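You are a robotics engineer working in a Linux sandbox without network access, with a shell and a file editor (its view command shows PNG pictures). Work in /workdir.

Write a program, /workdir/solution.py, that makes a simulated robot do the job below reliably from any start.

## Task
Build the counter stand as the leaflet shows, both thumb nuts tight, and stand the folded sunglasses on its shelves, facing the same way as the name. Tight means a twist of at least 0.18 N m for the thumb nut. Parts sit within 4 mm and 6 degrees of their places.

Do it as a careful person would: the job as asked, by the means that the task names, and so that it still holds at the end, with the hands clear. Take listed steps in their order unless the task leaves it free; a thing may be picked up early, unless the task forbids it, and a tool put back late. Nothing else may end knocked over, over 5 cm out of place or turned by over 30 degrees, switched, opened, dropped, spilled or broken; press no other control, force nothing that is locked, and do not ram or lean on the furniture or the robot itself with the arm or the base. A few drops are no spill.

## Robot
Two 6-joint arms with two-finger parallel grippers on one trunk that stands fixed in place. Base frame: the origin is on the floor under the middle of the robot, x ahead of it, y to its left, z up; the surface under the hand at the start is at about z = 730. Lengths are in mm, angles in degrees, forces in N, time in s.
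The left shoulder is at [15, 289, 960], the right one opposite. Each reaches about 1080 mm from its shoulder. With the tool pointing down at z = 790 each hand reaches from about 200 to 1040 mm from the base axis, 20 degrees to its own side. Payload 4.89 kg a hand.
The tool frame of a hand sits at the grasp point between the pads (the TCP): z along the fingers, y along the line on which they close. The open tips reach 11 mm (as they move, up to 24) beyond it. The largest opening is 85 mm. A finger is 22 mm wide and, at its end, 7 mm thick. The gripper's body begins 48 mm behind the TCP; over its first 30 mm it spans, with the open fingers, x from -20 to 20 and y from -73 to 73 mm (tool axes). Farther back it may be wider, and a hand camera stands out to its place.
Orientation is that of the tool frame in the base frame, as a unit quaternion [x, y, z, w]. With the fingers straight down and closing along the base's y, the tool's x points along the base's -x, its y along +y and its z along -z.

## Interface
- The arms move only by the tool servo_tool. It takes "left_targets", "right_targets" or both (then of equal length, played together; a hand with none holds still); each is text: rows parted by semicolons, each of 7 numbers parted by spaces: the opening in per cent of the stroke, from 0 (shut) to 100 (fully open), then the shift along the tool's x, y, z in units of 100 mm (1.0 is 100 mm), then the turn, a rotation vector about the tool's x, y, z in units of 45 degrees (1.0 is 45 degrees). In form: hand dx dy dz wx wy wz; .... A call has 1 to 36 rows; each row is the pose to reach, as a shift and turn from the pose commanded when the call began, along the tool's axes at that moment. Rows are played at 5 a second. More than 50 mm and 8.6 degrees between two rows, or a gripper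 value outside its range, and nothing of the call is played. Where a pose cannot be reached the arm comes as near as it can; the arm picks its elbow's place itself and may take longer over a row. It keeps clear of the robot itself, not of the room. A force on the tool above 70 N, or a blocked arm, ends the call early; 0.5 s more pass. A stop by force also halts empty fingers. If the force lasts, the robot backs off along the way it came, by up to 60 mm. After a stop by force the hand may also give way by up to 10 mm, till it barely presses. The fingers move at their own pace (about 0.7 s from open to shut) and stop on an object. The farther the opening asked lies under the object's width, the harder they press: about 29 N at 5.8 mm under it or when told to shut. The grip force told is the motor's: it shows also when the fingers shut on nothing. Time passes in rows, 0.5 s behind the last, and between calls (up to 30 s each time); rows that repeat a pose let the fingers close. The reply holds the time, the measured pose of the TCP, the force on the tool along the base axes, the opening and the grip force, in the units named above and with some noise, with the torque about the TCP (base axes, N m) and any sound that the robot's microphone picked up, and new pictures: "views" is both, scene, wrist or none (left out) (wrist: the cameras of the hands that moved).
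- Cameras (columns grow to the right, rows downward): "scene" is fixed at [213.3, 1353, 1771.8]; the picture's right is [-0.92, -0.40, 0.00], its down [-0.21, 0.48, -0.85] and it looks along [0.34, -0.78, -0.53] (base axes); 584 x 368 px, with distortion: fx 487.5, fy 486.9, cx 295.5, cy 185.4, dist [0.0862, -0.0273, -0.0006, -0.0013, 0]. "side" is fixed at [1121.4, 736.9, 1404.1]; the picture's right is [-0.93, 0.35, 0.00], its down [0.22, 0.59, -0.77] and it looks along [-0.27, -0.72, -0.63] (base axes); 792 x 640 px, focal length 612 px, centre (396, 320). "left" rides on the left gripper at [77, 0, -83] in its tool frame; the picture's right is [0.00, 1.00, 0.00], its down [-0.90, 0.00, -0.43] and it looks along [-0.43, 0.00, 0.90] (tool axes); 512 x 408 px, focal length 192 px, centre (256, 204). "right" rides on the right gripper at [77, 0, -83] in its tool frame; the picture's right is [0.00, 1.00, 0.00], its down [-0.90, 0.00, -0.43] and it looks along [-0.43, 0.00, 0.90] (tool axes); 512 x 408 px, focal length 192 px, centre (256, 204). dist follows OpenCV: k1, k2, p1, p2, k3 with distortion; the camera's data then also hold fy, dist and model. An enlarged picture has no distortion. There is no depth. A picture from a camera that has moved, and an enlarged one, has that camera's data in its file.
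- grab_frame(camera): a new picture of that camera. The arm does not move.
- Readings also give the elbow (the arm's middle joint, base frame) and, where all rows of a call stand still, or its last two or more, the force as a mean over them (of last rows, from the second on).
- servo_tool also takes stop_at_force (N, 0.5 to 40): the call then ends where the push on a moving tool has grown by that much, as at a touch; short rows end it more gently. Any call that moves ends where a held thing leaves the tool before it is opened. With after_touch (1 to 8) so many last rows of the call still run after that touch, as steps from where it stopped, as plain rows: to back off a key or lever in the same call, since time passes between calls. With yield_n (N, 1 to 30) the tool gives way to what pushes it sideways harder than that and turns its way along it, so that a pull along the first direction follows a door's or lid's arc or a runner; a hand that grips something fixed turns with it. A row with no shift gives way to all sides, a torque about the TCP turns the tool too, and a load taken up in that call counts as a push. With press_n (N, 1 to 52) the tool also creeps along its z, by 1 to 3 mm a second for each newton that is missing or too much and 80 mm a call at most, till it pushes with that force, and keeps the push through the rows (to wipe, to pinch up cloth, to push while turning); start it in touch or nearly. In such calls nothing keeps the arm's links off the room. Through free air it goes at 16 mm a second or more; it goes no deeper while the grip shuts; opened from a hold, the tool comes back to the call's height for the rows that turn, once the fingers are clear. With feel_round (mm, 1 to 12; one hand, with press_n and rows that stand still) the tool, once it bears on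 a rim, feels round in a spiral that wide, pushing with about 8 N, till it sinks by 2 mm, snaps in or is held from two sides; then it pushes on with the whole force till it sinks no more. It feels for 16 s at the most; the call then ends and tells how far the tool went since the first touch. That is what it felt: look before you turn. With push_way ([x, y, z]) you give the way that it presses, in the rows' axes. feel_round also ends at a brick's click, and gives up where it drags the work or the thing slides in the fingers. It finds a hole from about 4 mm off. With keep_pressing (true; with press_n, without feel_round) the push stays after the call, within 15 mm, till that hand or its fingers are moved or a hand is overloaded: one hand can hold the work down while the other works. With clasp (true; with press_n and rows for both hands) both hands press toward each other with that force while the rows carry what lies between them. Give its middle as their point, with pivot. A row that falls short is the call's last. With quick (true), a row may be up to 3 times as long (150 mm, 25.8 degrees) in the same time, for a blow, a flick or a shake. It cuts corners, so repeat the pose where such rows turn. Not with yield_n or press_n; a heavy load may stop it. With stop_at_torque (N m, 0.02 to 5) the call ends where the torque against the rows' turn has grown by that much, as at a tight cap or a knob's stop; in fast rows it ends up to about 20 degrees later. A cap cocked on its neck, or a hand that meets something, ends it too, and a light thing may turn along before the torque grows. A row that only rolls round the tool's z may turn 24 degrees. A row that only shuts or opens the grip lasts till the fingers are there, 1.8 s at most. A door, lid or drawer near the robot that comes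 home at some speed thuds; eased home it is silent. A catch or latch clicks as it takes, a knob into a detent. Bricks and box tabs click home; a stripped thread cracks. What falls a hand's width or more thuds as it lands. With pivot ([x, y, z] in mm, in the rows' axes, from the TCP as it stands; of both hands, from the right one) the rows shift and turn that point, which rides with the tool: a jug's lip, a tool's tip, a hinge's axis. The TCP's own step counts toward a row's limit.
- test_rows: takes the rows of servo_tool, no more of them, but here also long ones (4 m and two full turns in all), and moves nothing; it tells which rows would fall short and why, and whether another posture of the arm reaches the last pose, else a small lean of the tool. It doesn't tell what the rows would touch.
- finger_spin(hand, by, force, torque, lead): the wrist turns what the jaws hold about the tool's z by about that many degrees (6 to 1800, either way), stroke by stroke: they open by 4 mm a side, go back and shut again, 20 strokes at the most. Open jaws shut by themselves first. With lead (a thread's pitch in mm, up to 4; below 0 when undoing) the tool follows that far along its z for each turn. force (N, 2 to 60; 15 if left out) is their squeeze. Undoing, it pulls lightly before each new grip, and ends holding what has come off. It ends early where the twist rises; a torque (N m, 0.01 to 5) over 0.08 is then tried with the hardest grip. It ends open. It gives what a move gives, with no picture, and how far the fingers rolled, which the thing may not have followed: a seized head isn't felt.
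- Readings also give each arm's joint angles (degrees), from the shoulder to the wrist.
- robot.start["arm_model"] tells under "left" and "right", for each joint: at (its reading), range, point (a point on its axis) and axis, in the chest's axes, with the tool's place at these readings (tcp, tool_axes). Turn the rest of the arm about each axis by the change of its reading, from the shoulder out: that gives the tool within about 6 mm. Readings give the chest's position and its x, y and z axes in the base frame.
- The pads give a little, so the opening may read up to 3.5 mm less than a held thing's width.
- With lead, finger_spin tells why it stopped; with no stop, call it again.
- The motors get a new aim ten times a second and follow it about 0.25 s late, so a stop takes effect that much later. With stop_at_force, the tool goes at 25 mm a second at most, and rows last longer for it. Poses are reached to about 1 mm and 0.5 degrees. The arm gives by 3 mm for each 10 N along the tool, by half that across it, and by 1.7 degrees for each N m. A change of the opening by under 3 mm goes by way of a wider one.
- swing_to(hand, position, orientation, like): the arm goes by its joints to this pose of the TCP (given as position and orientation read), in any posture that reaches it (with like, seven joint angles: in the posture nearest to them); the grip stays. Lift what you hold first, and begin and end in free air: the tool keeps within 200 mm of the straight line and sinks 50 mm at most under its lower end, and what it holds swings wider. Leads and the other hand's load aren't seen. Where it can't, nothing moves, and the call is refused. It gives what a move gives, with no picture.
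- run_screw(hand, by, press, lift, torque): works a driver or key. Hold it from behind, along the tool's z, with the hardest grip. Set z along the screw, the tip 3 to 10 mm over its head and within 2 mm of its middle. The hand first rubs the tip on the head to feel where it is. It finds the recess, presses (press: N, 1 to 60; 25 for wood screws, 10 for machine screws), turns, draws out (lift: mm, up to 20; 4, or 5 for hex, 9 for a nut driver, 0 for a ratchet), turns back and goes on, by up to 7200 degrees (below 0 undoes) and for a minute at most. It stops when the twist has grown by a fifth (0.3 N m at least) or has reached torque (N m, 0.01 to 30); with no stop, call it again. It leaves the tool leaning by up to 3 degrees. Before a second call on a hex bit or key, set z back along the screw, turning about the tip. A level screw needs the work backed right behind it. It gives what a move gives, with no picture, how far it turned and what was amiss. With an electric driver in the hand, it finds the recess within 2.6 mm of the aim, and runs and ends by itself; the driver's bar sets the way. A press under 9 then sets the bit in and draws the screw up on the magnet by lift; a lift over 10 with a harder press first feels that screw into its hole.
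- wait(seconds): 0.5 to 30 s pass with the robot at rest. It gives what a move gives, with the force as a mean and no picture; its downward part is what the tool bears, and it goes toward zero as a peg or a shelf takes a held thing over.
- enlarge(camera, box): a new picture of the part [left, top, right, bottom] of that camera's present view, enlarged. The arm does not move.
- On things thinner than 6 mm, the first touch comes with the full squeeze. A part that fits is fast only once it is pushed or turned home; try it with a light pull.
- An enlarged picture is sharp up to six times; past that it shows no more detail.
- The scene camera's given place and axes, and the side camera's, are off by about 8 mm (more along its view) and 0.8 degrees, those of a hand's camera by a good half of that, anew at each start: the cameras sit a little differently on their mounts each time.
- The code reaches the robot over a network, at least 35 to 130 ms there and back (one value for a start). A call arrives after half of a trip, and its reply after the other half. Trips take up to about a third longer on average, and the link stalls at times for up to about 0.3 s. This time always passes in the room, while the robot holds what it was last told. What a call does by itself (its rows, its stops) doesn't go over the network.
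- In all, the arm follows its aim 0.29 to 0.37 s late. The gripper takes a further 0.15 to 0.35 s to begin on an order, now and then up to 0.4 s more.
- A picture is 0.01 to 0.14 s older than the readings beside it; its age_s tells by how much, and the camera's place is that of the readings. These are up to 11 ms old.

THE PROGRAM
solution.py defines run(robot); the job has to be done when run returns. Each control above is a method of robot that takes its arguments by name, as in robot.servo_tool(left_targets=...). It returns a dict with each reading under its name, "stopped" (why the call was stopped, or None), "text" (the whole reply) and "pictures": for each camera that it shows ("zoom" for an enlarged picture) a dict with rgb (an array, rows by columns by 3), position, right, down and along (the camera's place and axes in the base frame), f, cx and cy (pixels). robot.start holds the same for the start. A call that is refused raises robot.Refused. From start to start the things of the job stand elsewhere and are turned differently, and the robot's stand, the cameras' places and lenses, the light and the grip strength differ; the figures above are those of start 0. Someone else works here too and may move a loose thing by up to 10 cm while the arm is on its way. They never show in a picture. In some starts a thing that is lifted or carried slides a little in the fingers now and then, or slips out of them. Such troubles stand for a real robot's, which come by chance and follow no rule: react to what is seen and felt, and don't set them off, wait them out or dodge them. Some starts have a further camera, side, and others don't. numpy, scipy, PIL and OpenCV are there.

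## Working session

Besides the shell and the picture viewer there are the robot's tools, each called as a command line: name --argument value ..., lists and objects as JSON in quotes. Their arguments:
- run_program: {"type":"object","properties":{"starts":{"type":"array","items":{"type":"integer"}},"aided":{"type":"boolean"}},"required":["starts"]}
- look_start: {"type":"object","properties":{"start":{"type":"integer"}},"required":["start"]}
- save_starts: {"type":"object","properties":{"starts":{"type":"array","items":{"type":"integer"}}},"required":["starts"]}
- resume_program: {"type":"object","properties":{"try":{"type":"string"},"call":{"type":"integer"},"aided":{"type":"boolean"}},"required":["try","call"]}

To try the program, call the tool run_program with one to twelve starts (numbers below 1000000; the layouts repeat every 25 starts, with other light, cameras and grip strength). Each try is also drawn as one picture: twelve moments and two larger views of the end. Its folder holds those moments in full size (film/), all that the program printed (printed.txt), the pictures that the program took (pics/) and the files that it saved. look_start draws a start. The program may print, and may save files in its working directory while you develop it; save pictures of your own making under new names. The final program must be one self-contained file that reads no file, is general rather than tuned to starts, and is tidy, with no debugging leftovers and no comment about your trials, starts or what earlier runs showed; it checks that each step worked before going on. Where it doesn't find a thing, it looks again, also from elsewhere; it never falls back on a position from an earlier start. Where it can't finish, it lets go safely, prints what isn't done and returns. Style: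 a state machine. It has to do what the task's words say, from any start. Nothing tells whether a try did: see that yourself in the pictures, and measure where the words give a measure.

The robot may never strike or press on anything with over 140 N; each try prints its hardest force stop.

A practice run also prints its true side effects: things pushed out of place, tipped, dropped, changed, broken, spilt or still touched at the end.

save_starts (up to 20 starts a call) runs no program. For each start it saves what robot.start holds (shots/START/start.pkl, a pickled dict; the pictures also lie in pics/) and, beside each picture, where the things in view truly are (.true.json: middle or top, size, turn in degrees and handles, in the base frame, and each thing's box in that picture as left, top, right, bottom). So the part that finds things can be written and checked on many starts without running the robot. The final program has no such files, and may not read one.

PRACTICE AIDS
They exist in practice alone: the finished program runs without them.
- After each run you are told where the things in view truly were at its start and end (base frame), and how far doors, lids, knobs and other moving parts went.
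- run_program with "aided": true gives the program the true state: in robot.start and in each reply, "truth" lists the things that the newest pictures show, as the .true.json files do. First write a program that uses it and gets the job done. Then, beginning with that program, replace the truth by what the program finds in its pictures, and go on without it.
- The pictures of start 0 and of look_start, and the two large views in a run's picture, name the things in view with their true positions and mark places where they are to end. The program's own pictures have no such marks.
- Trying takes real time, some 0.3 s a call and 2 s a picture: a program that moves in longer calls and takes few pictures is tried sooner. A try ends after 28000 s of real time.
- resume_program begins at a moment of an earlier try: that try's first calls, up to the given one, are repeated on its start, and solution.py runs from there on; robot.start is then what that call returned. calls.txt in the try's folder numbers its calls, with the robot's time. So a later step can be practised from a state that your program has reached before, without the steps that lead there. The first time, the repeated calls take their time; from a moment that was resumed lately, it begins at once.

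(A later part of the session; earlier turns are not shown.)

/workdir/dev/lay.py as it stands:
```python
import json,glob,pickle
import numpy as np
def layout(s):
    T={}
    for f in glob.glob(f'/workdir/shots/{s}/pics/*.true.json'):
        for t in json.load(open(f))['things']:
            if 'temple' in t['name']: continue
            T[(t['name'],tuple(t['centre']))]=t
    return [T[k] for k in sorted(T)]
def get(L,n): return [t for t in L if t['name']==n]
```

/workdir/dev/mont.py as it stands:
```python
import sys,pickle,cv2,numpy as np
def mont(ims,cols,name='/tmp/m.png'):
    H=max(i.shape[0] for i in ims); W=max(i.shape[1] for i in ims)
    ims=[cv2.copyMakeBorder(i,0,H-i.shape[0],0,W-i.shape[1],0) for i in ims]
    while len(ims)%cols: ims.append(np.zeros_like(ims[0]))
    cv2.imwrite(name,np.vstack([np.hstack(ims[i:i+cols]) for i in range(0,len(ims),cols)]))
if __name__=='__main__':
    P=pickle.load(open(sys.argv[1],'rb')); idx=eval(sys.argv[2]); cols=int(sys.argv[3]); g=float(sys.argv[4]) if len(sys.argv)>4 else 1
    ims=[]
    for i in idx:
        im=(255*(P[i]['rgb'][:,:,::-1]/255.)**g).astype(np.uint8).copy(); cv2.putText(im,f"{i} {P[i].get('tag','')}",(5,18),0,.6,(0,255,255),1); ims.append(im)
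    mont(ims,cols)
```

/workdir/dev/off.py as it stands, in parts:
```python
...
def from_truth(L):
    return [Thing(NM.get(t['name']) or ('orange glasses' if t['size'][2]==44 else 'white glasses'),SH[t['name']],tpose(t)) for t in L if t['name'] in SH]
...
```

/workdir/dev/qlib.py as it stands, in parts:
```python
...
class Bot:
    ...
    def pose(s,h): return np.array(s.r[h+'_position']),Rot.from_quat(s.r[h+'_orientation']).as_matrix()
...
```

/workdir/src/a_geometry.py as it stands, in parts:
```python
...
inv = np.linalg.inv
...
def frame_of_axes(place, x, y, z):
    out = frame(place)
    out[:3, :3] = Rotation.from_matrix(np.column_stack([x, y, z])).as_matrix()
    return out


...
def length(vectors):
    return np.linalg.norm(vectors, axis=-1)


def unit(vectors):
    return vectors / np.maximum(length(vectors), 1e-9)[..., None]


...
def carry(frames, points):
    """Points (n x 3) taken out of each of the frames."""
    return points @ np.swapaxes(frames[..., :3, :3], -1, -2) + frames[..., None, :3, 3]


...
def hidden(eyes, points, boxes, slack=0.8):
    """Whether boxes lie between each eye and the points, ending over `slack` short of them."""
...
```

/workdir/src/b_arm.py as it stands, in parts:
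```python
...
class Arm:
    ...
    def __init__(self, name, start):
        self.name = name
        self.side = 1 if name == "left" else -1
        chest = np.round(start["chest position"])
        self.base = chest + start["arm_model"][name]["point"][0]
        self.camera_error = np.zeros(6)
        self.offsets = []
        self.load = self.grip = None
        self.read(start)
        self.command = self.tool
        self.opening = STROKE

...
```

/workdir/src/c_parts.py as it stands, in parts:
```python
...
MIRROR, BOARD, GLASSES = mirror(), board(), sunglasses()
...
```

run_program --starts '[0,2,3,6]' --aided true

```text
start 0: the program ran to its end; ended at 152 s after 87 calls; force stops 0; side effects: none; picture: runs/010_start0/film.png
truly, at the start (base frame, mm): concrete foot middle [832.0, -104.0, 748.0], turned 71.0 degrees; short maple post middle [733.0, 236.0, 787.0], turned -86.0 degrees; small shelf middle [760.0, -460.0, 740.0], turned 105.0 degrees; sample sunglasses middle [639.0, -13.0, 752.0], turned -98.0 degrees; long maple post middle [740.0, 146.0, 814.0], turned -86.0 degrees; small shelf middle [949.0, -441.0, 740.0], turned -92.0 degrees; sample sunglasses middle [677.0, -167.0, 751.0], turned -90.0 degrees; grooved upright middle [808.0, 241.0, 825.0], turned -86.0 degrees; grooved upright middle [815.0, 152.0, 825.0], turned 94.0 degrees; mirror panel middle [890.0, 202.0, 801.0], turned -86.0 degrees; name board middle [1116.0, -389.0, 746.0], turned -117.0 degrees; thumb nut middle [637.0, -238.0, 738.0], turned -61.0 degrees; thumb nut middle [654.0, -422.0, 738.0], turned -154.0 degrees; orange sample sunglasses left temple middle [648.0, -11.0, 757.0], turned to 88.0 degrees (shut 88.0, open 0.0); orange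 sample sunglasses right temple middle [652.0, -19.0, 757.0], turned to 87.6 degrees (shut 88.0, open 0.0); drilled block middle [808.0, 196.0, 743.0], turned -86.0 degrees
truly, at the end (base frame, mm): concrete foot middle [832.0, -104.0, 748.0], turned 71.0 degrees; short maple post middle [810.0, -189.0, 789.0], turned 161.0 degrees; small shelf middle [744.0, -459.0, 740.0], turned 105.0 degrees; sample sunglasses middle [639.0, -13.0, 752.0], turned -98.0 degrees; long maple post middle [866.0, -22.0, 816.0], turned -109.0 degrees; small shelf middle [949.0, -441.0, 740.0], turned -92.0 degrees; sample sunglasses middle [677.0, -167.0, 751.0], turned -90.0 degrees; grooved upright middle [808.0, 241.0, 825.0], turned -86.0 degrees; grooved upright middle [815.0, 152.0, 825.0], turned 94.0 degrees; mirror panel middle [890.0, 202.0, 801.0], turned -86.0 degrees; name board middle [1116.0, -389.0, 746.0], turned -117.0 degrees; thumb nut middle [637.0, -238.0, 738.0], turned -61.0 degrees; thumb nut middle [654.0, -422.0, 738.0], turned -154.0 degrees; white sample sunglasses right temple middle [691.0, -171.0, 756.0], turned to 87.6 degrees (shut 88.0, open 0.0); white sample sunglasses left temple middle [686.0, -163.0, 756.0], turned to 88.0 degrees (shut 88.0, open 0.0); orange sample sunglasses right temple middle [652.0, -19.0, 757.0], turned to 87.6 degrees (shut 88.0, open 0.0)
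truly, parts that move: orange sample sunglasses left temple turns from 88 (shut) to 0 (open) degrees: 88 at the start, 88 to 88 on the way, 88 at the end; orange sample sunglasses right temple turns from 88 (shut) to 0 (open) degrees: 87.6 at the start, 87.6 to 87.6 on the way, 87.6 at the end; white sample sunglasses right temple turns from 88 (shut) to 0 (open) degrees: 87.6 at the start, 87.6 to 87.6 on the way, 87.6 at the end; white sample sunglasses left temple turns from 88 (shut) to 0 (open) degrees: 88 at the start, 88 to 88 on the way, 88 at the end
t=56 short post right seat cost 0.1  spot (0, 0, 56) w 18 lean 15
    shut: w 17.7 F [ 0.4  0.4 -0.4] grip 28.3 off [ 0.9 -1.5 -1.4]
    lifted: w 17.7 F [-0.5  0.   0.4]
    hover: w 17.7
    hover truth-belief [-0.3 -0.2  0.5] yaw 0 tilt 0
    lowered to -0.0 F [2.6 0.3 3.6] lat [-0.2 -0.9]
    SEATED truth-belief [ 0.5 -0.9  0. ] yaw 90 tilt 0
t=93 long post left seat cost 0.1  spot (0, 0, 111) w 18 lean 15
    shut: w 18.0 F [ 0.1  0.2 -0.4] grip 29.2 off [ 1.8 -1.   1.1]
    lifted: w 18.0 F [ 0.8 -0.4 -0.4]
    hover: w 18.0
    hover truth-belief [-0.3 -0.3 -0.5] yaw -0 tilt 1
    lowered to -0.0 F [-0.2  1.8  3.3] lat [ 0.4 -0.5]
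    SEATED truth-belief [0.6 0.5 0. ] yaw 180 tilt 0
t=130 shelf right seat cost 0.1  spot (0, 0, 14) w 24 lean 0
    shut: w 24.1 F [-0.2  0.4 -0.8] grip 29.1 off [-0.6 -0.4  1.9]
    lifted: w 24.1 F [-0.2  0.4 -0.8]
      stop: stopped in row 8 (right hand): the held thing left the tool; the commanded pose is now the measured one
Traceback (most recent call last):
  File "solution.py", line 873, in run
    try: job(c)
         ~~~^^^
  File "solution.py", line 938, in job
    c.travel(arm,hover); print('    hover: w',arm.width)
    ~~~~~~~~^^^^^^^^^^^
  File "solution.py", line 810, in travel
    raise Trouble(f"the {arm.name} arm did not arrive: {stopped}")
<run_path>.Trouble: the right arm did not arrive: stopped in row 8 (right hand): the held thing left the tool; the commanded pose is now the measured one

start 2: the program ran to its end; ended at 802 s after 326 calls; force stops 0; side effects: none; picture: runs/010_start2/film.png
truly, at the start (base frame, mm): concrete foot middle [830.0, -75.0, 748.0], turned 107.0 degrees; short maple post middle [677.0, 256.0, 787.0], turned -66.0 degrees; small shelf middle [757.0, -516.0, 740.0], turned -43.0 degrees; sample sunglasses middle [631.0, -69.0, 752.0], turned -88.0 degrees; long maple post middle [713.0, 173.0, 814.0], turned -66.0 degrees; small shelf middle [897.0, -380.0, 740.0], turned -89.0 degrees; sample sunglasses middle [669.0, -244.0, 751.0], turned -84.0 degrees; grooved upright middle [746.0, 286.0, 825.0], turned -66.0 degrees; grooved upright middle [782.0, 203.0, 825.0], turned 114.0 degrees; mirror panel middle [836.0, 276.0, 801.0], turned -66.0 degrees; name board middle [1067.0, -334.0, 746.0], turned -157.0 degrees; thumb nut middle [816.0, -345.0, 738.0], turned 69.0 degrees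; thumb nut middle [729.0, -334.0, 738.0], turned 173.0 degrees; white sample sunglasses right temple middle [684.0, -247.0, 756.0], turned to 87.6 degrees (shut 88.0, open 0.0); white sample sunglasses left temple middle [678.0, -239.0, 756.0], turned to 88.0 degrees (shut 88.0, open 0.0); drilled block middle [761.0, 243.0, 743.0], turned -66.0 degrees
truly, at the end (base frame, mm): concrete foot middle [830.0, -75.0, 748.0], turned 107.0 degrees; short maple post middle [862.0, -158.0, 789.0], turned -163.0 degrees; small shelf middle [882.0, -152.0, 818.0], turned 106.0 degrees; sample sunglasses middle [904.0, -145.0, 835.0], turned 106.0 degrees; long maple post middle [812.0, 11.0, 816.0], turned 107.0 degrees; small shelf middle [834.0, 17.0, 872.0], turned 107.0 degrees; sample sunglasses middle [852.0, 22.0, 889.0], turned 109.0 degrees; grooved upright middle [802.0, -148.0, 827.0], turned 107.0 degrees; grooved upright middle [766.0, -29.0, 827.0], turned -73.0 degrees; mirror panel middle [785.0, -89.0, 831.0], turned -74.0 degrees; name board middle [783.0, -88.0, 920.0], turned 107.0 degrees; thumb nut middle [629.0, -155.0, 743.0], turned -45.0 degrees; thumb nut middle [863.0, -157.0, 836.0], turned 163.0 degrees
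truly, parts that move: white sample sunglasses right temple turns from 88 (shut) to 0 (open) degrees: 87.6 at the start, 86.8 to 87.7 on the way, 87.6 at the end; white sample sunglasses left temple turns from 88 (shut) to 0 (open) degrees: 88 at the start, 88 to 88 on the way, 88 at the end; orange sample sunglasses left temple turns from 88 (shut) to 0 (open) degrees: 88 at the start, 88 to 88 on the way, 88 at the end; orange sample sunglasses right temple turns from 88 (shut) to 0 (open) degrees: 87.6 at the start, 87.6 to 88 on the way, 87.6 at the end
s th
    lowered to 0.0 F [0.1 0.9 0.6] lat [-0.6  0.8]
    SEATED truth-belief [1.3 0.7 0. ] yaw -180 tilt 0
t=618 board right seat cost 0.5  spot (0, 0, 19) w 28 lean 30
    shut: w 27.9 F [-0.4 -0.3  0.1] grip 30.8 off [ 1.2 -0.5  0.1]
    lifted: w 27.9 F [-0.5 -0.9 -1.2]
    hover: w 27.9
    hover truth-belief [-0.6 -0.6  0. ] yaw 1 tilt 0
      stop: stopped in row 1 (right hand): the force on the tool changed by as much as was asked; the commanded pose now lies on the row's line, as far along as t
    lowered to 2.1 F [0.1 0.  0.6] lat [-1.3  2.5]
    felt to 1.8 lat [-3.2  1.9] [0.04, -0.61, 7.08]
      stop: stopped in row 1 (right hand): the force on the tool changed by as much as was asked; the commanded pose now lies on the row's line, as far along as t
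    lowered to 2.1 F [0.4 0.6 0.5] lat [-2.3  0.8]
    felt to 2.1 lat [-1.9 -0.8] [-0.01, 0.0, 7.02]
      stop: stopped in row 1 (right hand): the force on the tool changed by as much as was asked; the commanded pose now lies on the row's line, as far along as t
    lowered to 2.1 F [-0.1 -0.1  1.1] lat [-1.7 -1.4]
    felt to 2.3 lat [-2.6 -4.3] [0.32, 0.75, 7.01]
    SEATED truth-belief [1.3 0.7 2. ] yaw -0 tilt 0
t=711 orange glasses right seat cost 0.7  spot (-36, 6.5, 32) w 19 lean 0
    shut: w 19.7 F [-0.2  0.6 -0.9] grip 11.8 off [-0.5  0.4 -1.8]
    lifted: w 19.7 F [ 0.1 -0.2  0.2]
    hover: w 19.7
    hover truth-belief [-0.7 -1.  -0.2] yaw -0 tilt 1
      stop: stopped in row 1 (right hand): the force on the tool changed by as much as was asked; the commanded pose now lies on the row's line, as far along as t
    lowered to -0.9 F [ 0.   1.  -0.1] lat [0.3 0.4]
    SEATED truth-belief [-0.6 -1.8 -1. ] yaw -1 tilt 2
t=752 white glasses right seat cost 1.3  spot (54, 6.5, 32) w 19 lean 45
    MOVED 19.313207915827967 {'name': 'sample sunglasses', 'centre': [662.0, -262.0, 751.0], 'size': [143.0, 6.0, 43.0], 'yaw': -62.0, 'tilt': 0, 'foot_top_z': [730.0, 773.0]}
t=760 white glasses right seat cost 1.3  spot (54, 6.5, 32) w 19 lean 45
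    shut: w 16.8 F [ 1.1 -1.2  0.2] grip 2.2 off [ 0.7 -0.3 -1.4]
    lifted: w 16.8 F [ 0.4 -0.1 -0.2]
    hover: w 16.8
    hover truth-belief [-1.5 -0.1 -1.6] yaw 1 tilt 1
      stop: stopped in row 1 (right hand): the force on the tool changed by as much as was asked; the commanded pose now lies on the row's line, as far along as t
    lowered to -2.1 F [-0.3  1.  -0.1] lat [0.3 0.1]
    SEATED truth-belief [-1.7 -0.9 -1.5] yaw 2 tilt 3
END t 801.9

start 3: the program ran to its end; ended at 227 s after 120 calls; force stops 0; side effects: none; picture: runs/010_start3/film.png
truly, at the start (base frame, mm): concrete foot middle [852.0, -107.0, 748.0], turned -90.0 degrees; short maple post middle [779.0, 290.0, 787.0], turned -95.0 degrees; small shelf middle [761.0, -425.0, 740.0], turned -175.0 degrees; sample sunglasses middle [703.0, -25.0, 752.0], turned -104.0 degrees; long maple post middle [770.0, 200.0, 814.0], turned -95.0 degrees; small shelf middle [1024.0, -129.0, 740.0], turned 39.0 degrees; sample sunglasses middle [665.0, -204.0, 751.0], turned -121.0 degrees; grooved upright middle [853.0, 283.0, 825.0], turned -95.0 degrees; grooved upright middle [845.0, 193.0, 825.0], turned 85.0 degrees; mirror panel middle [927.0, 231.0, 801.0], turned -95.0 degrees; name board middle [1049.0, -285.0, 746.0], turned 4.0 degrees; thumb nut middle [745.0, -242.0, 738.0], turned 127.0 degrees; thumb nut middle [841.0, -333.0, 738.0], turned -108.0 degrees; orange sample sunglasses left temple middle [713.0, -24.0, 757.0], turned to 88.0 degrees (shut 88.0, open 0.0); orange sample sunglasses right temple middle [716.0, -33.0, 757.0], turned to 87.6 degrees (shut 88.0, open 0.0); white sample sunglasses right temple middle [675.0, -214.0, 756.0], turned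 to 87.6 degrees (shut 88.0, open 0.0)
truly, at the end (base frame, mm): concrete foot middle [852.0, -107.0, 748.0], turned -90.0 degrees; short maple post middle [845.0, -19.0, 789.0], turned -90.0 degrees; small shelf middle [823.0, -19.0, 817.0], turned -90.0 degrees; sample sunglasses middle [703.0, -25.0, 752.0], turned -104.0 degrees; long maple post middle [847.0, -195.0, 816.0], turned 0.0 degrees; small shelf middle [1067.0, -100.0, 740.0], turned 42.0 degrees; sample sunglasses middle [665.0, -204.0, 751.0], turned -121.0 degrees; grooved upright middle [853.0, 283.0, 825.0], turned -95.0 degrees; grooved upright middle [845.0, 193.0, 825.0], turned 85.0 degrees; mirror panel middle [927.0, 231.0, 801.0], turned -95.0 degrees; name board middle [1049.0, -285.0, 746.0], turned 4.0 degrees; thumb nut middle [745.0, -242.0, 738.0], turned 127.0 degrees; thumb nut middle [841.0, -333.0, 738.0], turned -108.0 degrees; white sample sunglasses right temple middle [675.0, -214.0, 756.0], turned to 87.6 degrees (shut 88.0, open 0.0); white sample sunglasses left temple middle [674.0, -205.0, 756.0], turned to 88.0 degrees (shut 88.0, open 0.0); orange sample sunglasses right temple middle [716.0, -33.0, 757.0], turned to 87.6 degrees (shut 88.0, open 0.0)
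truly, parts that move: orange sample sunglasses left temple turns from 88 (shut) to 0 (open) degrees: 88 at the start, 88 to 88 on the way, 88 at the end; orange sample sunglasses right temple turns from 88 (shut) to 0 (open) degrees: 87.6 at the start, 87.6 to 87.6 on the way, 87.6 at the end; white sample sunglasses right temple turns from 88 (shut) to 0 (open) degrees: 87.6 at the start, 87.6 to 87.6 on the way, 87.6 at the end; white sample sunglasses left temple turns from 88 (shut) to 0 (open) degrees: 88 at the start, 88 to 88 on the way, 88 at the end
ng as th
    lowered to 25.0 F [-0.8  0.1  0.8] lat [0.6 0.2]
      stop: stopped in row 2 (left hand): it sank and bears again, or is held from two sides; the commanded pose is now the measured one
    felt to -0.1 lat [0.1 0.3] [-1.0, 0.31, 2.76]
    SEATED truth-belief [ 0. -1.  0.] yaw 0 tilt 0
t=94 long post right seat cost 0.3  spot (0, 0, 111) w 18 lean 30
    shut: w 18.0 F [ 0.3 -1.   0.1] grip 24.9 off [-0.3 -0.1  0.1]
    lifted: w 18.0 F [-0.5 -0.3 -0.6]
    hover: w 18.0
    hover truth-belief [1.4 0.6 0.2] yaw -0 tilt 1
      stop: stopped in row 2 (right hand): the force on the tool changed by as much as was asked; the commanded pose now lies on the row's line, as far along as t
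    lowered to 0.0 F [1.  0.8 1.7] lat [-0.3  0.3]
    SEATED truth-belief [0. 1. 0.] yaw 90 tilt 0
t=139 shelf right seat cost 0.3  spot (0, 0, 14) w 24 lean 15
    shut: w 24.2 F [-1.9  0.7  5.3] grip 24.7 off [-1.1 -0.2  0.1]
    lifted: w 24.2 F [ 0.1  0.2 -0.6]
    hover: w 24.2
    hover truth-belief [-0.7  0.4 -0.9] yaw -0 tilt 1
      stop: stopped in row 2 (right hand): the force on the tool changed by as much as was asked; the commanded pose now lies on the row's line, as far along as t
    lowered to 19.1 F [0.1 0.  1.4] lat [ 0.7 -0.3]
      stop: stopped in row 2 (right hand): it sank and bears again, or is held from two sides; the commanded pose is now the measured one
    felt to 0.1 lat [-2.3  0.7] [-0.34, -0.2, 6.37]
    SEATED truth-belief [-0. -2. -1.] yaw 0 tilt 3
t=185 shelf right put down cost 2.4  spot (-60, -36, 8) w 36 lean 15
    shut: w 0.0 F [ 0.1  0.2 -0.7] grip 20.4 off [ 0.6 -0.2  0.5]
    lifted: w 0.0 F [ 0.2 -0.3  0.1]
    over table truth-belief [-299.1  247.5   54.9] yaw -30 tilt 3
      stop: stopped in row 2 (right hand): the force on the tool changed by as much as was asked; the commanded pose now lies on the row's line, as far along as t
    down at -4.8920553171617485
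t=223 shelf right seat cost 0.3  spot (0, 0, 14) w 24 lean 0
    MOVED 395.1216574030966 {'name': 'small shelf', 'centre': [823.0, -19.0, 817.0], 'size': [158.0, 66.0, 20.0], 'yaw': -90.0, 'tilt': 3, 'foot_top_z': [805.0, 829.0]}
Traceback (most recent call last):
  File "solution.py", line 873, in run
    try: job(c)
         ~~~^^^
  File "solution.py", line 904, in job
    p,th=min(ps,key=lambda x:x[0].cost if x[0] else 999); arm=p.arm
                                                              ^^^^^
AttributeError: 'NoneType' object has no attribute 'arm'

start 6: the program ran to its end; ended at 377 s after 166 calls; force stops 0; side effects: none; picture: runs/010_start6/film.png
truly, at the start (base frame, mm): concrete foot middle [882.0, -125.0, 748.0], turned -100.0 degrees; short maple post middle [677.0, 276.0, 787.0], turned -93.0 degrees; small shelf middle [774.0, -444.0, 740.0], turned -76.0 degrees; sample sunglasses middle [724.0, 43.0, 752.0], turned -61.0 degrees; long maple post middle [673.0, 186.0, 814.0], turned -93.0 degrees; small shelf middle [897.0, -429.0, 740.0], turned -94.0 degrees; sample sunglasses middle [731.0, -262.0, 751.0], turned -97.0 degrees; grooved upright middle [752.0, 273.0, 825.0], turned -93.0 degrees; grooved upright middle [748.0, 183.0, 825.0], turned 87.0 degrees; mirror panel middle [828.0, 224.0, 801.0], turned -93.0 degrees; name board middle [1038.0, -437.0, 746.0], turned -9.0 degrees; thumb nut middle [733.0, -147.0, 738.0], turned -175.0 degrees; thumb nut middle [642.0, -173.0, 738.0], turned 157.0 degrees; orange sample sunglasses left temple middle [730.0, 50.0, 757.0], turned to 88.0 degrees (shut 88.0, open 0.0); orange sample sunglasses right temple middle [738.0, 46.0, 757.0], turned to 87.6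 degrees (shut 88.0, open 0.0); drilled block middle [747.0, 228.0, 743.0], turned -93.0 degrees
truly, at the end (base frame, mm): concrete foot middle [882.0, -125.0, 748.0], turned -100.0 degrees; short maple post middle [890.0, -37.0, 789.0], turned -100.0 degrees; small shelf middle [868.0, -34.0, 817.0], turned -100.0 degrees; sample sunglasses middle [724.0, 43.0, 752.0], turned -61.0 degrees; long maple post middle [859.0, -210.0, 816.0], turned -10.0 degrees; small shelf middle [837.0, -206.0, 872.0], turned -100.0 degrees; sample sunglasses middle [731.0, -262.0, 751.0], turned -97.0 degrees; grooved upright middle [752.0, 273.0, 825.0], turned -93.0 degrees; grooved upright middle [748.0, 183.0, 825.0], turned 87.0 degrees; mirror panel middle [828.0, 224.0, 801.0], turned -93.0 degrees; name board middle [1038.0, -437.0, 746.0], turned -9.0 degrees; thumb nut middle [670.0, -174.0, 738.0], turned -166.0 degrees; thumb nut middle [888.0, -37.0, 840.0], turned 158.0 degrees; white sample sunglasses left temple middle [741.0, -259.0, 756.0], turned to 88.0 degrees (shut 88.0, open 0.0); white sample sunglasses right temple middle [745.0, -268.0, 756.0], turned to 87.6 degrees (shut 88.0, open 0.0); orange sample sunglasses right temple middle [738.0, 46.0, 757.0], turned to 87.6 degrees (shut 88.0, open 0.0)
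truly, parts that move: orange sample sunglasses left temple turns from 88 (shut) to 0 (open) degrees: 88 at the start, 88 to 88 on the way, 88 at the end; orange sample sunglasses right temple turns from 88 (shut) to 0 (open) degrees: 87.6 at the start, 87.6 to 87.6 on the way, 87.6 at the end; white sample sunglasses left temple turns from 88 (shut) to 0 (open) degrees: 88 at the start, 88 to 88 on the way, 88 at the end; white sample sunglasses right temple turns from 88 (shut) to 0 (open) degrees: 87.6 at the start, 87.6 to 87.6 on the way, 87.6 at the end
.  0.4]
    SEATED truth-belief [ 0.8 -2.6 -1. ] yaw -0 tilt 3
t=193 shelf right seat cost 0.1  spot (0, 0, 14) w 24 lean 0
    shut: w 23.8 F [ 0.8  0.  -0.4] grip 25.9 off [ 0.2 -0.9 -0.2]
    lifted: w 23.8 F [ 0.4 -0.1 -0.3]
    hover: w 23.8
    hover truth-belief [-0.6  0.  -1.1] yaw 0 tilt 4
      stop: stopped in row 2 (right hand): the force on the tool changed by as much as was asked; the commanded pose now lies on the row's line, as far along as t
    lowered to 3.2 F [-2.   0.2 -1.5] lat [-1.  1.]
    felt to 0.1 lat [ 1.1 -1.1] [-1.35, -0.39, 7.21]
    SEATED truth-belief [-0.4 -3.3 -1. ] yaw -0 tilt 3
t=247 nut right seat cost 2.2  spot (0, 0, 10.5) w 27.3 lean 10
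    shut: w 27.8 F [-0.3  1.2  0.5] grip 25.4 off [ 0.1  1.  -0.8]
    lifted: w 27.8 F [ 0.  -0.5 -0.8]
    hover: w 27.8
    hover truth-belief [ 2.   0.1 -0.5] yaw 1 tilt 0
      stop: stopped in row 1 (right hand): the force on the tool changed by as much as was asked; the commanded pose now lies on the row's line, as far along as t
    lowered to 11.2 F [ 0.4 -0.3  0.7] lat [ 0.4 -0. ]
      stop: stopped in row 2 (right hand): it sank and bears again, or is held from two sides; the commanded pose is now the measured one
    felt to 5.8 lat [-3.2  2.3] [0.72, -0.12, 6.74]
      stop: the grip shut on nothing
    spin 55s h 12.7 w 0.0 ['fingers rolled: 621.0', 'strokes: 5', 'stopped: the grip shut on nothing']
    SEATED truth-belief [ 0.3 -3.4  4. ] yaw -102 tilt 2
solution.py:905: RuntimeWarning: invalid value encountered in arccos
  print('t=%.0f'%c.t,st.name,arm.name,p.action,'cost %.1f'%p.cost,'askew'*p.grip.askew,'spot',p.grip.spot,'w',p.grip.width,'lean %.0f'%np.degrees(np.arccos(-(th.pose@p.grip.tool)[2,2])))
t=353 nut right seat cost 0.4  spot (0, 0, 10.5) w 27.3 lean nan
    shut: w 26.0 F [ 0.2 -0.9  0.3] grip 25.9 off [ 1.3 -0.7  1.7]
    lifted: w 26.0 F [ 0.1  0.1 -0.4]
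      stop: stopped in row 8 (right hand): the held thing left the tool; the commanded pose is now the measured one
Traceback (most recent call last):
  File "solution.py", line 873, in run
    try: job(c)
         ~~~^^^
  File "solution.py", line 938, in job
    c.travel(arm,hover); print('    hover: w',arm.width)
    ~~~~~~~~^^^^^^^^^^^
  File "solution.py", line 810, in travel
    raise Trouble(f"the {arm.name} arm did not arrive: {stopped}")
<run_path>.Trouble: the right arm did not arrive: stopped in row 8 (right hand): the held thing left the tool; the commanded pose is now the measured one
```

```bash
cd /workdir; cut -c1-210 runs/010_start2/printed.txt | sed 's/; the commanded pose.*//' | head -75
```

```text
t=58 short post right seat cost 0.1  spot (0, 0, 56) w 18 lean 15
    shut: w 18.0 F [ 0.4 -0.3 -0.5] grip 30.7 off [0.7 0.2 0.1]
    lifted: w 18.0 F [ 0.3  0.6 -0.3]
    hover: w 18.0
    hover truth-belief [-0.1  0.7  0.1] yaw -0 tilt 1
      stop: stopped in row 1 (right hand): the force on the tool changed by as much as was asked
    lowered to 25.5 F [-1.   0.3 -0.4] lat [-0.4  0.4]
      stop: stopped in row 2 (right hand): it sank and bears again, or is held from two sides
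    felt to 0.1 lat [-1.   0.5] [-1.03, -0.15, 2.97]
    SEATED truth-belief [-0.4  0.6  0. ] yaw 89 tilt 0
t=96 long post left seat cost 0.0  spot (0, 0, 111) w 18 lean 0
    shut: w 18.0 F [ 0.7 -0.6  0.7] grip 30.8 off [ 0.3  0.1 -1. ]
    lifted: w 18.0 F [-0.2  0.5 -0.1]
    hover: w 18.0
    hover truth-belief [-0.   0.5 -0.7] yaw 0 tilt 0
      stop: stopped in row 2 (left hand): the force on the tool changed by as much as was asked
    lowered to 0.2 F [-0.1  0.   0.4] lat [3.2 0.8]
    SEATED truth-belief [ 0.1 -0.   0. ] yaw -0 tilt 0
t=136 shelf right seat cost 0.1  spot (0, 0, 14) w 24 lean 0
    shut: w 24.0 F [-0.6 -0.4  0.3] grip 30.3 off [-0.6 -1.2  0.8]
    lifted: w 24.0 F [ 0.1 -0.4  0. ]
    hover: w 24.0
    hover truth-belief [-0.5 -0.1 -0.4] yaw 0 tilt 0
      stop: stopped in row 2 (right hand): the force on the tool changed by as much as was asked
    lowered to 0.6 F [-0.4 -0.4  0.5] lat [0.8 0.1]
    SEATED truth-belief [-1.1 -1.2 -1. ] yaw -0 tilt 3
t=177 shelf right seat cost 1.0  spot (0, -21, 8) w 66 lean 15
    shut: w 66.1 F [ 0.2 -0.5 -0.1] grip 30.8 off [-0.1  1.  -0. ]
    lifted: w 66.1 F [-0.1 -0.1 -0.9]
    hover: w 66.1
    hover truth-belief [-2.  -0.2 -0.3] yaw 0 tilt 0
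      stop: stopped in row 2 (right hand): the force on the tool changed by as much as was asked
    lowered to 0.0 F [-0.2  0.6  2.6] lat [-0.5 -0.6]
    SEATED truth-belief [-1.2 -3.7 -1. ] yaw -0 tilt 3
solution.py:905: RuntimeWarning: invalid value encountered in arccos
  print('t=%.0f'%c.t,st.name,arm.name,p.action,'cost %.1f'%p.cost,'askew'*p.grip.askew,'spot',p.grip.spot,'w',p.grip.width,'lean %.0f'%np.degrees(np.arccos(-(th.pose@p.grip.tool)[2,2])))
t=219 nut right seat cost 0.4  spot (0, 0, 10.5) w 27.3 lean nan
    shut: w 26.0 F [0.2 0.7 0.3] grip 31.1 off [ 0.5 -0.   1. ]
    lifted: w 26.0 F [ 0.5  0.6 -0.8]
    hover: w 26.0
    hover truth-belief [-0.3 -0.1  0. ] yaw -10 tilt 1
      stop: stopped in row 1 (right hand): the force on the tool changed by as much as was asked
    lowered to 11.4 F [-1.1 -0.2  1. ] lat [-0.4 -0.9]
      stop: stopped in row 2 (right hand): it sank and bears again, or is held from two sides
    felt to 6.1 lat [ 2.  -0.1] [-1.08, -0.17, 6.17]
    spin 69s h 2.8 w 39.2 ['fingers rolled: 1180.0', 'strokes: 7']
    spin 64s h 1.4 w 40.2 ['fingers rolled: 900.0', 'strokes: 6']
      stop: the twist at the wrist rose to the torque asked for
    spin 26s h 1.5 w 40.6 ['fingers rolled: 125.0', 'strokes: 3', 'stopped: the twist at the wrist rose to the torque asked for']
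    SEATED truth-belief [-0.7 -0.3  0. ] yaw 56 tilt 1
t=419 nut right seat cost 0.9  spot (0, 0, 10.5) w 27.3 lean 0
    shut: w 26.2 F [ 0.6 -0.5 -0.3] grip 30.6 off [-1.3 -1.3 -1.1]
    lifted: w 26.2 F [-0.2  0.3  0. ]
    hover: w 26.2
    hover truth-belief [0.3 1.5 0.6] yaw 2 tilt 0
      stop: stopped in row 1 (right hand): the force on the tool changed by as much as was asked
    lowered to 11.0 F [-0.7 -0.6  0.2] lat [0.6 0.5]
    felt to 10.7 lat [-1.1  1.5] [-0.54, -0.04, 7.45]
      stop: the grip shut on nothing
      SOUND ['heard: thud']
    spin 17s h 7.4 w 0.1 ['heard: thud', 'fingers rolled: 0.0', 'strokes: 0', 'stopped: the grip shut on nothing']
    SEATED truth-belief [-176.1   -1.6  -55. ] yaw 56 tilt 1
t=496 upright left seat cost 0.3  spot (0, 0, 162) w 18 lean 30
    shut: w 17.8 F [ 0.6 -0.1 -0.1] grip 30.7 off [ 0.6 -1.4  0.4]
    lifted: w 17.8 F [ 0.2  1.  -0.8]
    hover: w 17.8
    hover truth-belief [ 1.  -0.  -0.1] yaw -0 tilt 0
      stop: stopped in row 2 (left hand): the force on the tool changed by as much as was asked
    lowered to 0.2 F [-0.1 -0.3  0.4] lat [-0.1  0.7]
    SEATED truth-belief [0.4 0.1 0. ] yaw -0 tilt 0
t=538 upright left seat cost 0.0  spot (0, 0, 162) w 18 lean 0
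    shut: w 18.0 F [-0.9  0.   0.4] grip 30.7 off [1.6 0.8 1.3]
    lifted: w 18.0 F [ 0.9  0.3 -0.3]
    hover: w 18.0
    hover truth-belief [ 0.1  0.3 -0.3] yaw 0 tilt 0
```

View /workdir/runs/010_start2/film.png

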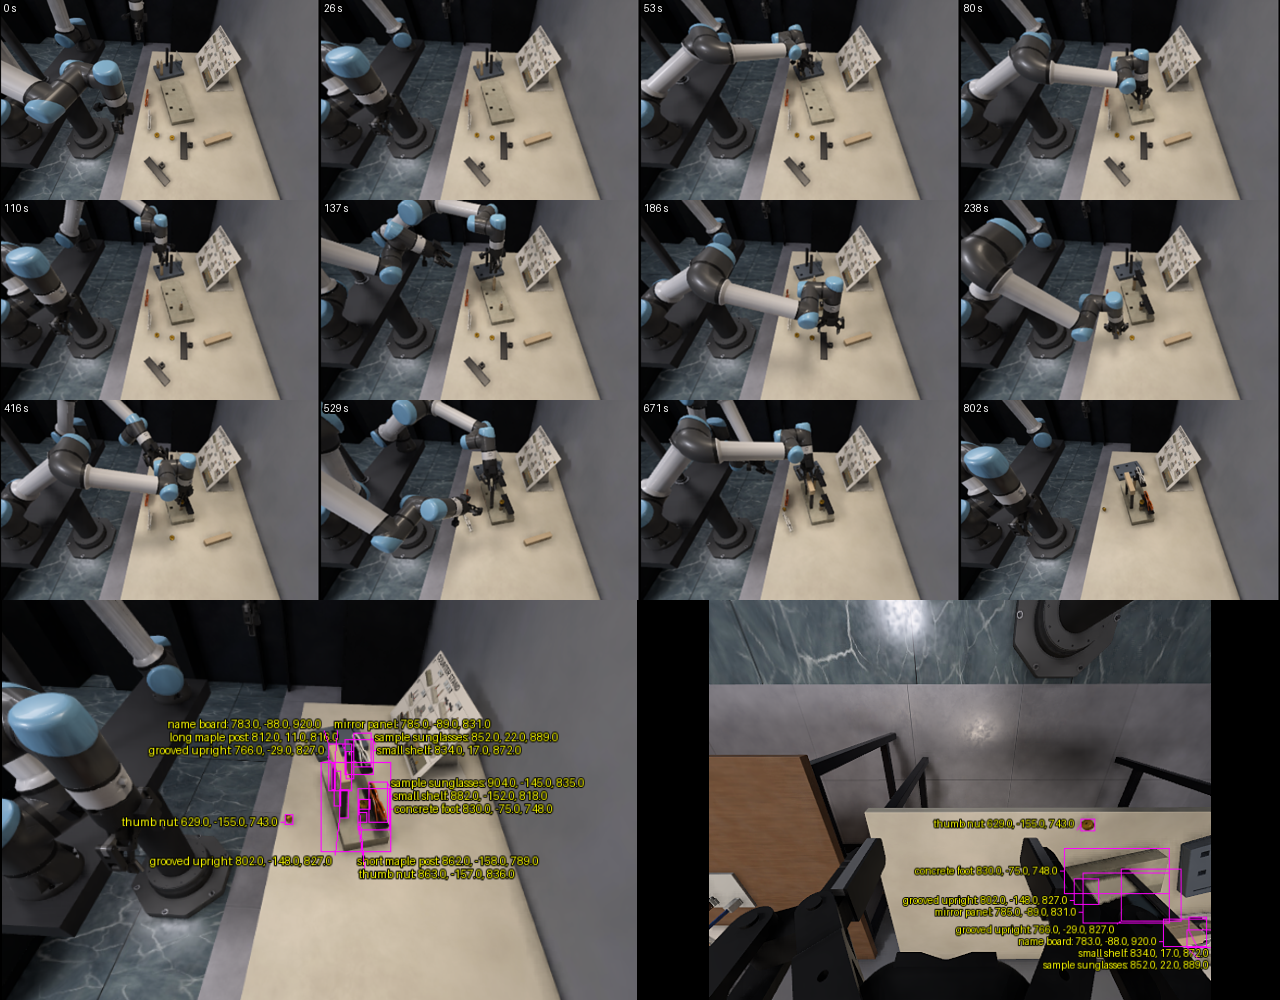

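```bash
cd /workdir; cat > dev/cs.py <<'E'
import sys,pickle,cv2,numpy as np
sys.path.insert(0,'/workdir/dev')
from mont import mont
C=pickle.load(open(f'/workdir/runs/{sys.argv[1]}/cases.pkl','rb'))
if len(sys.argv)==2:
    print([(i,c['kind'],c['things'][c['thing']][0] if c['thing'] is not None else '') for i,c in enumerate(C)])
else:
    ims=[]
    sel=[i for i,c in enumerate(C) if c['kind']==sys.argv[2]] if sys.argv[2].isalpha() else eval(sys.argv[2])
    k=float(sys.argv[4]) if len(sys.argv)>4 else 1
    for i in sel:
        for p in C[i]['pics']:
            im=(255*(cv2.imdecode(p['png'],1)[:,:,::-1]/255.)**.75).astype(np.uint8); im=cv2.resize(im,None,fx=k,fy=k,interpolation=cv2.INTER_AREA)
            cv2.putText(im,f"{i} {p['arm'][0]} f{p['focal']:.0f}",(4,14),0,.5,(0,255,255),1); ims.append(im)
    mont(ims,int(sys.argv[3]))
E
python3 dev/cs.py 010_start2 hover 6 0.62
```

```text
(no output)
```

View /tmp/m.png

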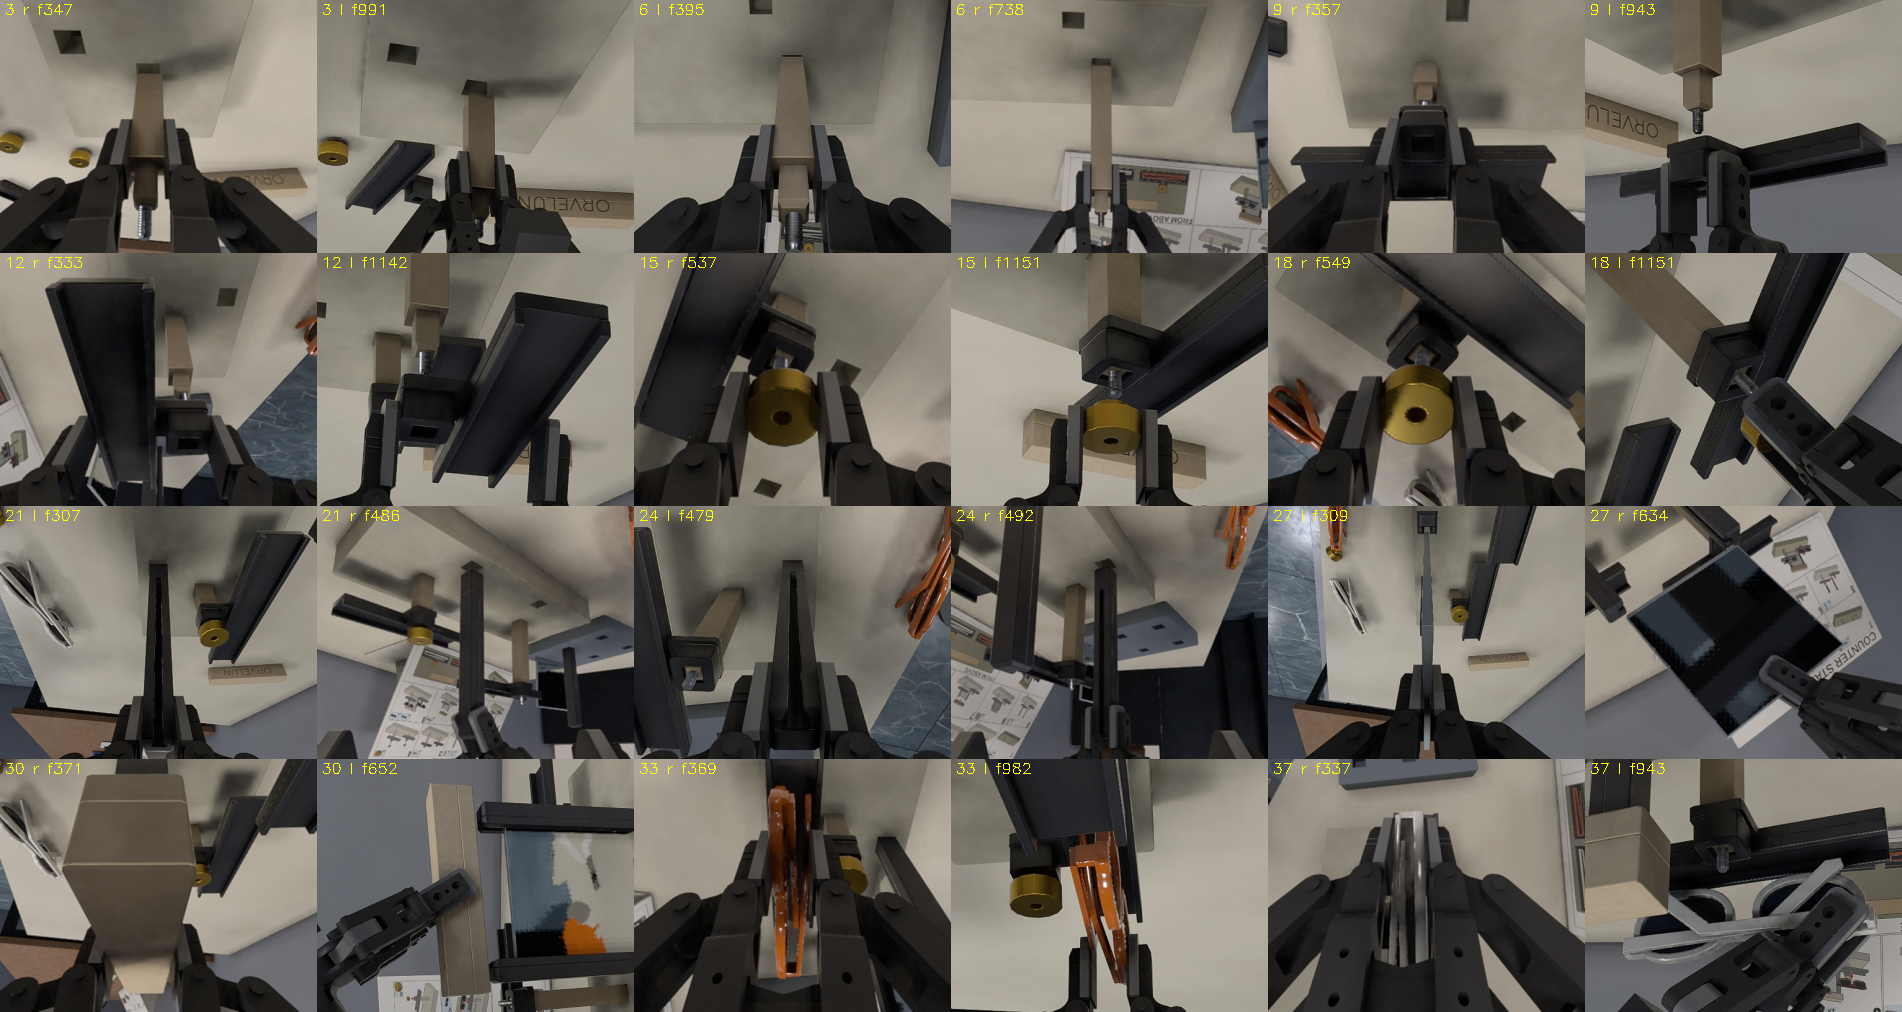

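```bash
cd /workdir; cat > dev/col.py <<'E'
from off import *
from mont import mont
rng=np.random.default_rng(0)
def surf(S,n=300):
    P=[];N=[]
    for b in S.solids:
        for ax in range(3):
            for s in(-1,1):
                o=[i for i in range(3) if i!=ax]; h=length(b[:3,:3].T); k=int(h[o[0]]*h[o[1]]/4)
                u=rng.uniform(-1,1,(k,3))*np.maximum(0,1-2.5/h); u[:,ax]=s; P.append(carry(b,u)); N.append(np.tile(s*unit(b[:3,ax]),(k,1)))
    P=np.concatenate(P);N=np.concatenate(N); i=rng.permutation(len(P))[:n]; return P[i],N[i]
D={}
for s in range(12):
    P,T=pickle.load(open(f'/workdir/runs/009_start{s}/survey.pkl','rb')); W=from_truth(T)
    for p in P:
        C=frame_of_axes(p['position'],p['right'],p['down'],p['along']); im=p['rgb'].astype(float)+4
        tab=np.median(im[100:330,100:400].reshape(-1,3),0)
        if p is P[0] or p is P[2]: print(s,tab,end=' | ')
        allb=np.concatenate([t.pose@t.shape.solids for t in W])
        for t in W:
            X_,N=surf(t.shape)
            if t.shape is GLASSES: X_=np.c_[np.linspace(-68,68,100),np.zeros(100),np.full(100,37)]; N=np.tile(Z,(100,1))
            X_=carry(t.pose,X_); v=~hidden(C[:3,3],X_,allb)
            L=carry(inv(C),X_[v]); uv=(L[:,:2]/L[:,2:]*p['f']+[p['cx'],p['cy']]).astype(int); ok=((uv>0)&(uv<[512,380])).all(1); uv=uv[ok]
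            c=np.log(im[uv[:,1],uv[:,0]]/tab); D.setdefault(t.name,[]).append(np.c_[c[:,0]-c[:,1],c[:,2]-c[:,1],c[:,1]])
        c=np.log(im[rng.integers(100,330,300),rng.integers(100,400,300)]/tab); D.setdefault('any',[]).append(np.c_[c[:,0]-c[:,1],c[:,2]-c[:,1],c[:,1]])
ims=[]
for k,v in D.items():
    v=np.concatenate(v); row=[]
    for (i,j,r) in ((0,1,[[-.4,1.2],[-1.6,.6]]),(1,2,[[-1.6,.6],[-2.6,.6]])):
        H=np.histogram2d(v[:,i],v[:,j],(80,80),r)[0].T[::-1]; im=cv2.applyColorMap((255*(H/H.max())**.35).astype(np.uint8),cv2.COLORMAP_INFERNO); im=cv2.resize(im,(240,240),interpolation=0)
        x0=int(240*-r[0][0]/(r[0][1]-r[0][0])); y0=int(240*r[1][1]/(r[1][1]-r[1][0])); im[y0,::3]=(0,255,0); im[::3,x0]=(0,255,0); cv2.putText(im,k,(3,230),0,.5,(255,255,255)); row.append(im)
    ims.append(np.hstack(row)); print('\n',k,np.percentile(v,[10,50,90],axis=0).T.round(2).tolist(),end='')
mont(ims,3)
E
cd dev; python3 col.py
```

```text
import 1.1
0 [197. 181. 155.] | 0 [143. 127. 107.] | 1 [180. 167. 152.] | 1 [138. 130. 117.] | 2 [166. 156. 141.] | 2 [130. 125. 115.] | 3 [182. 166. 147.] | 3 [154. 142. 132.] | 4 [168. 160. 147.] | 4 [162. 145. 128.] | 5 [201. 181. 165.] | 5 [159. 143. 130.] | 6 [159. 148. 132.] | 6 [144. 125. 108.] | 7 [193. 178. 156.] | 7 [138. 128. 114.] | 8 [188. 172. 158.] | 8 [144. 135. 124.] | 9 [193. 182. 159.] | 9 [136. 126. 111.] | 10 [197. 178. 165.] | 10 [150. 138. 128.] | 11 [181. 168. 147.] | 11 [158. 140. 120.] | 
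 foot [[-0.02, -0.0, 0.02], [-0.05, -0.02, 0.0], [-0.62, -0.06, 0.08]]
 short post [[-0.09, 0.07, 0.1], [-0.12, -0.06, 0.18], [-1.03, -0.58, -0.18]]
 shelf [[-0.04, -0.01, 0.03], [-0.01, 0.08, 0.17], [-1.82, -1.31, -0.28]]
 orange glasses [[0.03, 0.45, 0.75], [-0.86, -0.19, 0.01], [-1.18, -0.6, 0.0]]
 long post [[-0.09, 0.07, 0.1], [-0.12, -0.07, 0.17], [-1.07, -0.54, -0.19]]
 white glasses [[-0.03, -0.01, 0.02], [-0.01, 0.05, 0.08], [-0.79, -0.04, 0.25]]
 upright [[-0.12, -0.05, 0.0], [0.04, 0.17, 0.26], [-1.97, -1.37, -0.61]]
 mirror [[-0.17, -0.15, -0.05], [0.12, 0.23, 0.26], [-1.14, -0.82, -0.5]]
 board [[0.02, 0.08, 0.11], [-0.16, -0.11, -0.03], [-0.66, -0.25, 0.02]]
 nut [[-0.0, 0.17, 0.25], [-1.17, -0.76, -0.0], [-0.78, -0.12, 0.3]]
 block [[-0.12, -0.1, -0.01], [0.04, 0.18, 0.22], [-0.89, -0.58, -0.4]]
 any [[-0.03, -0.0, 0.01], [-0.02, 0.0, 0.14], [-0.67, 0.0, 0.13]]
```

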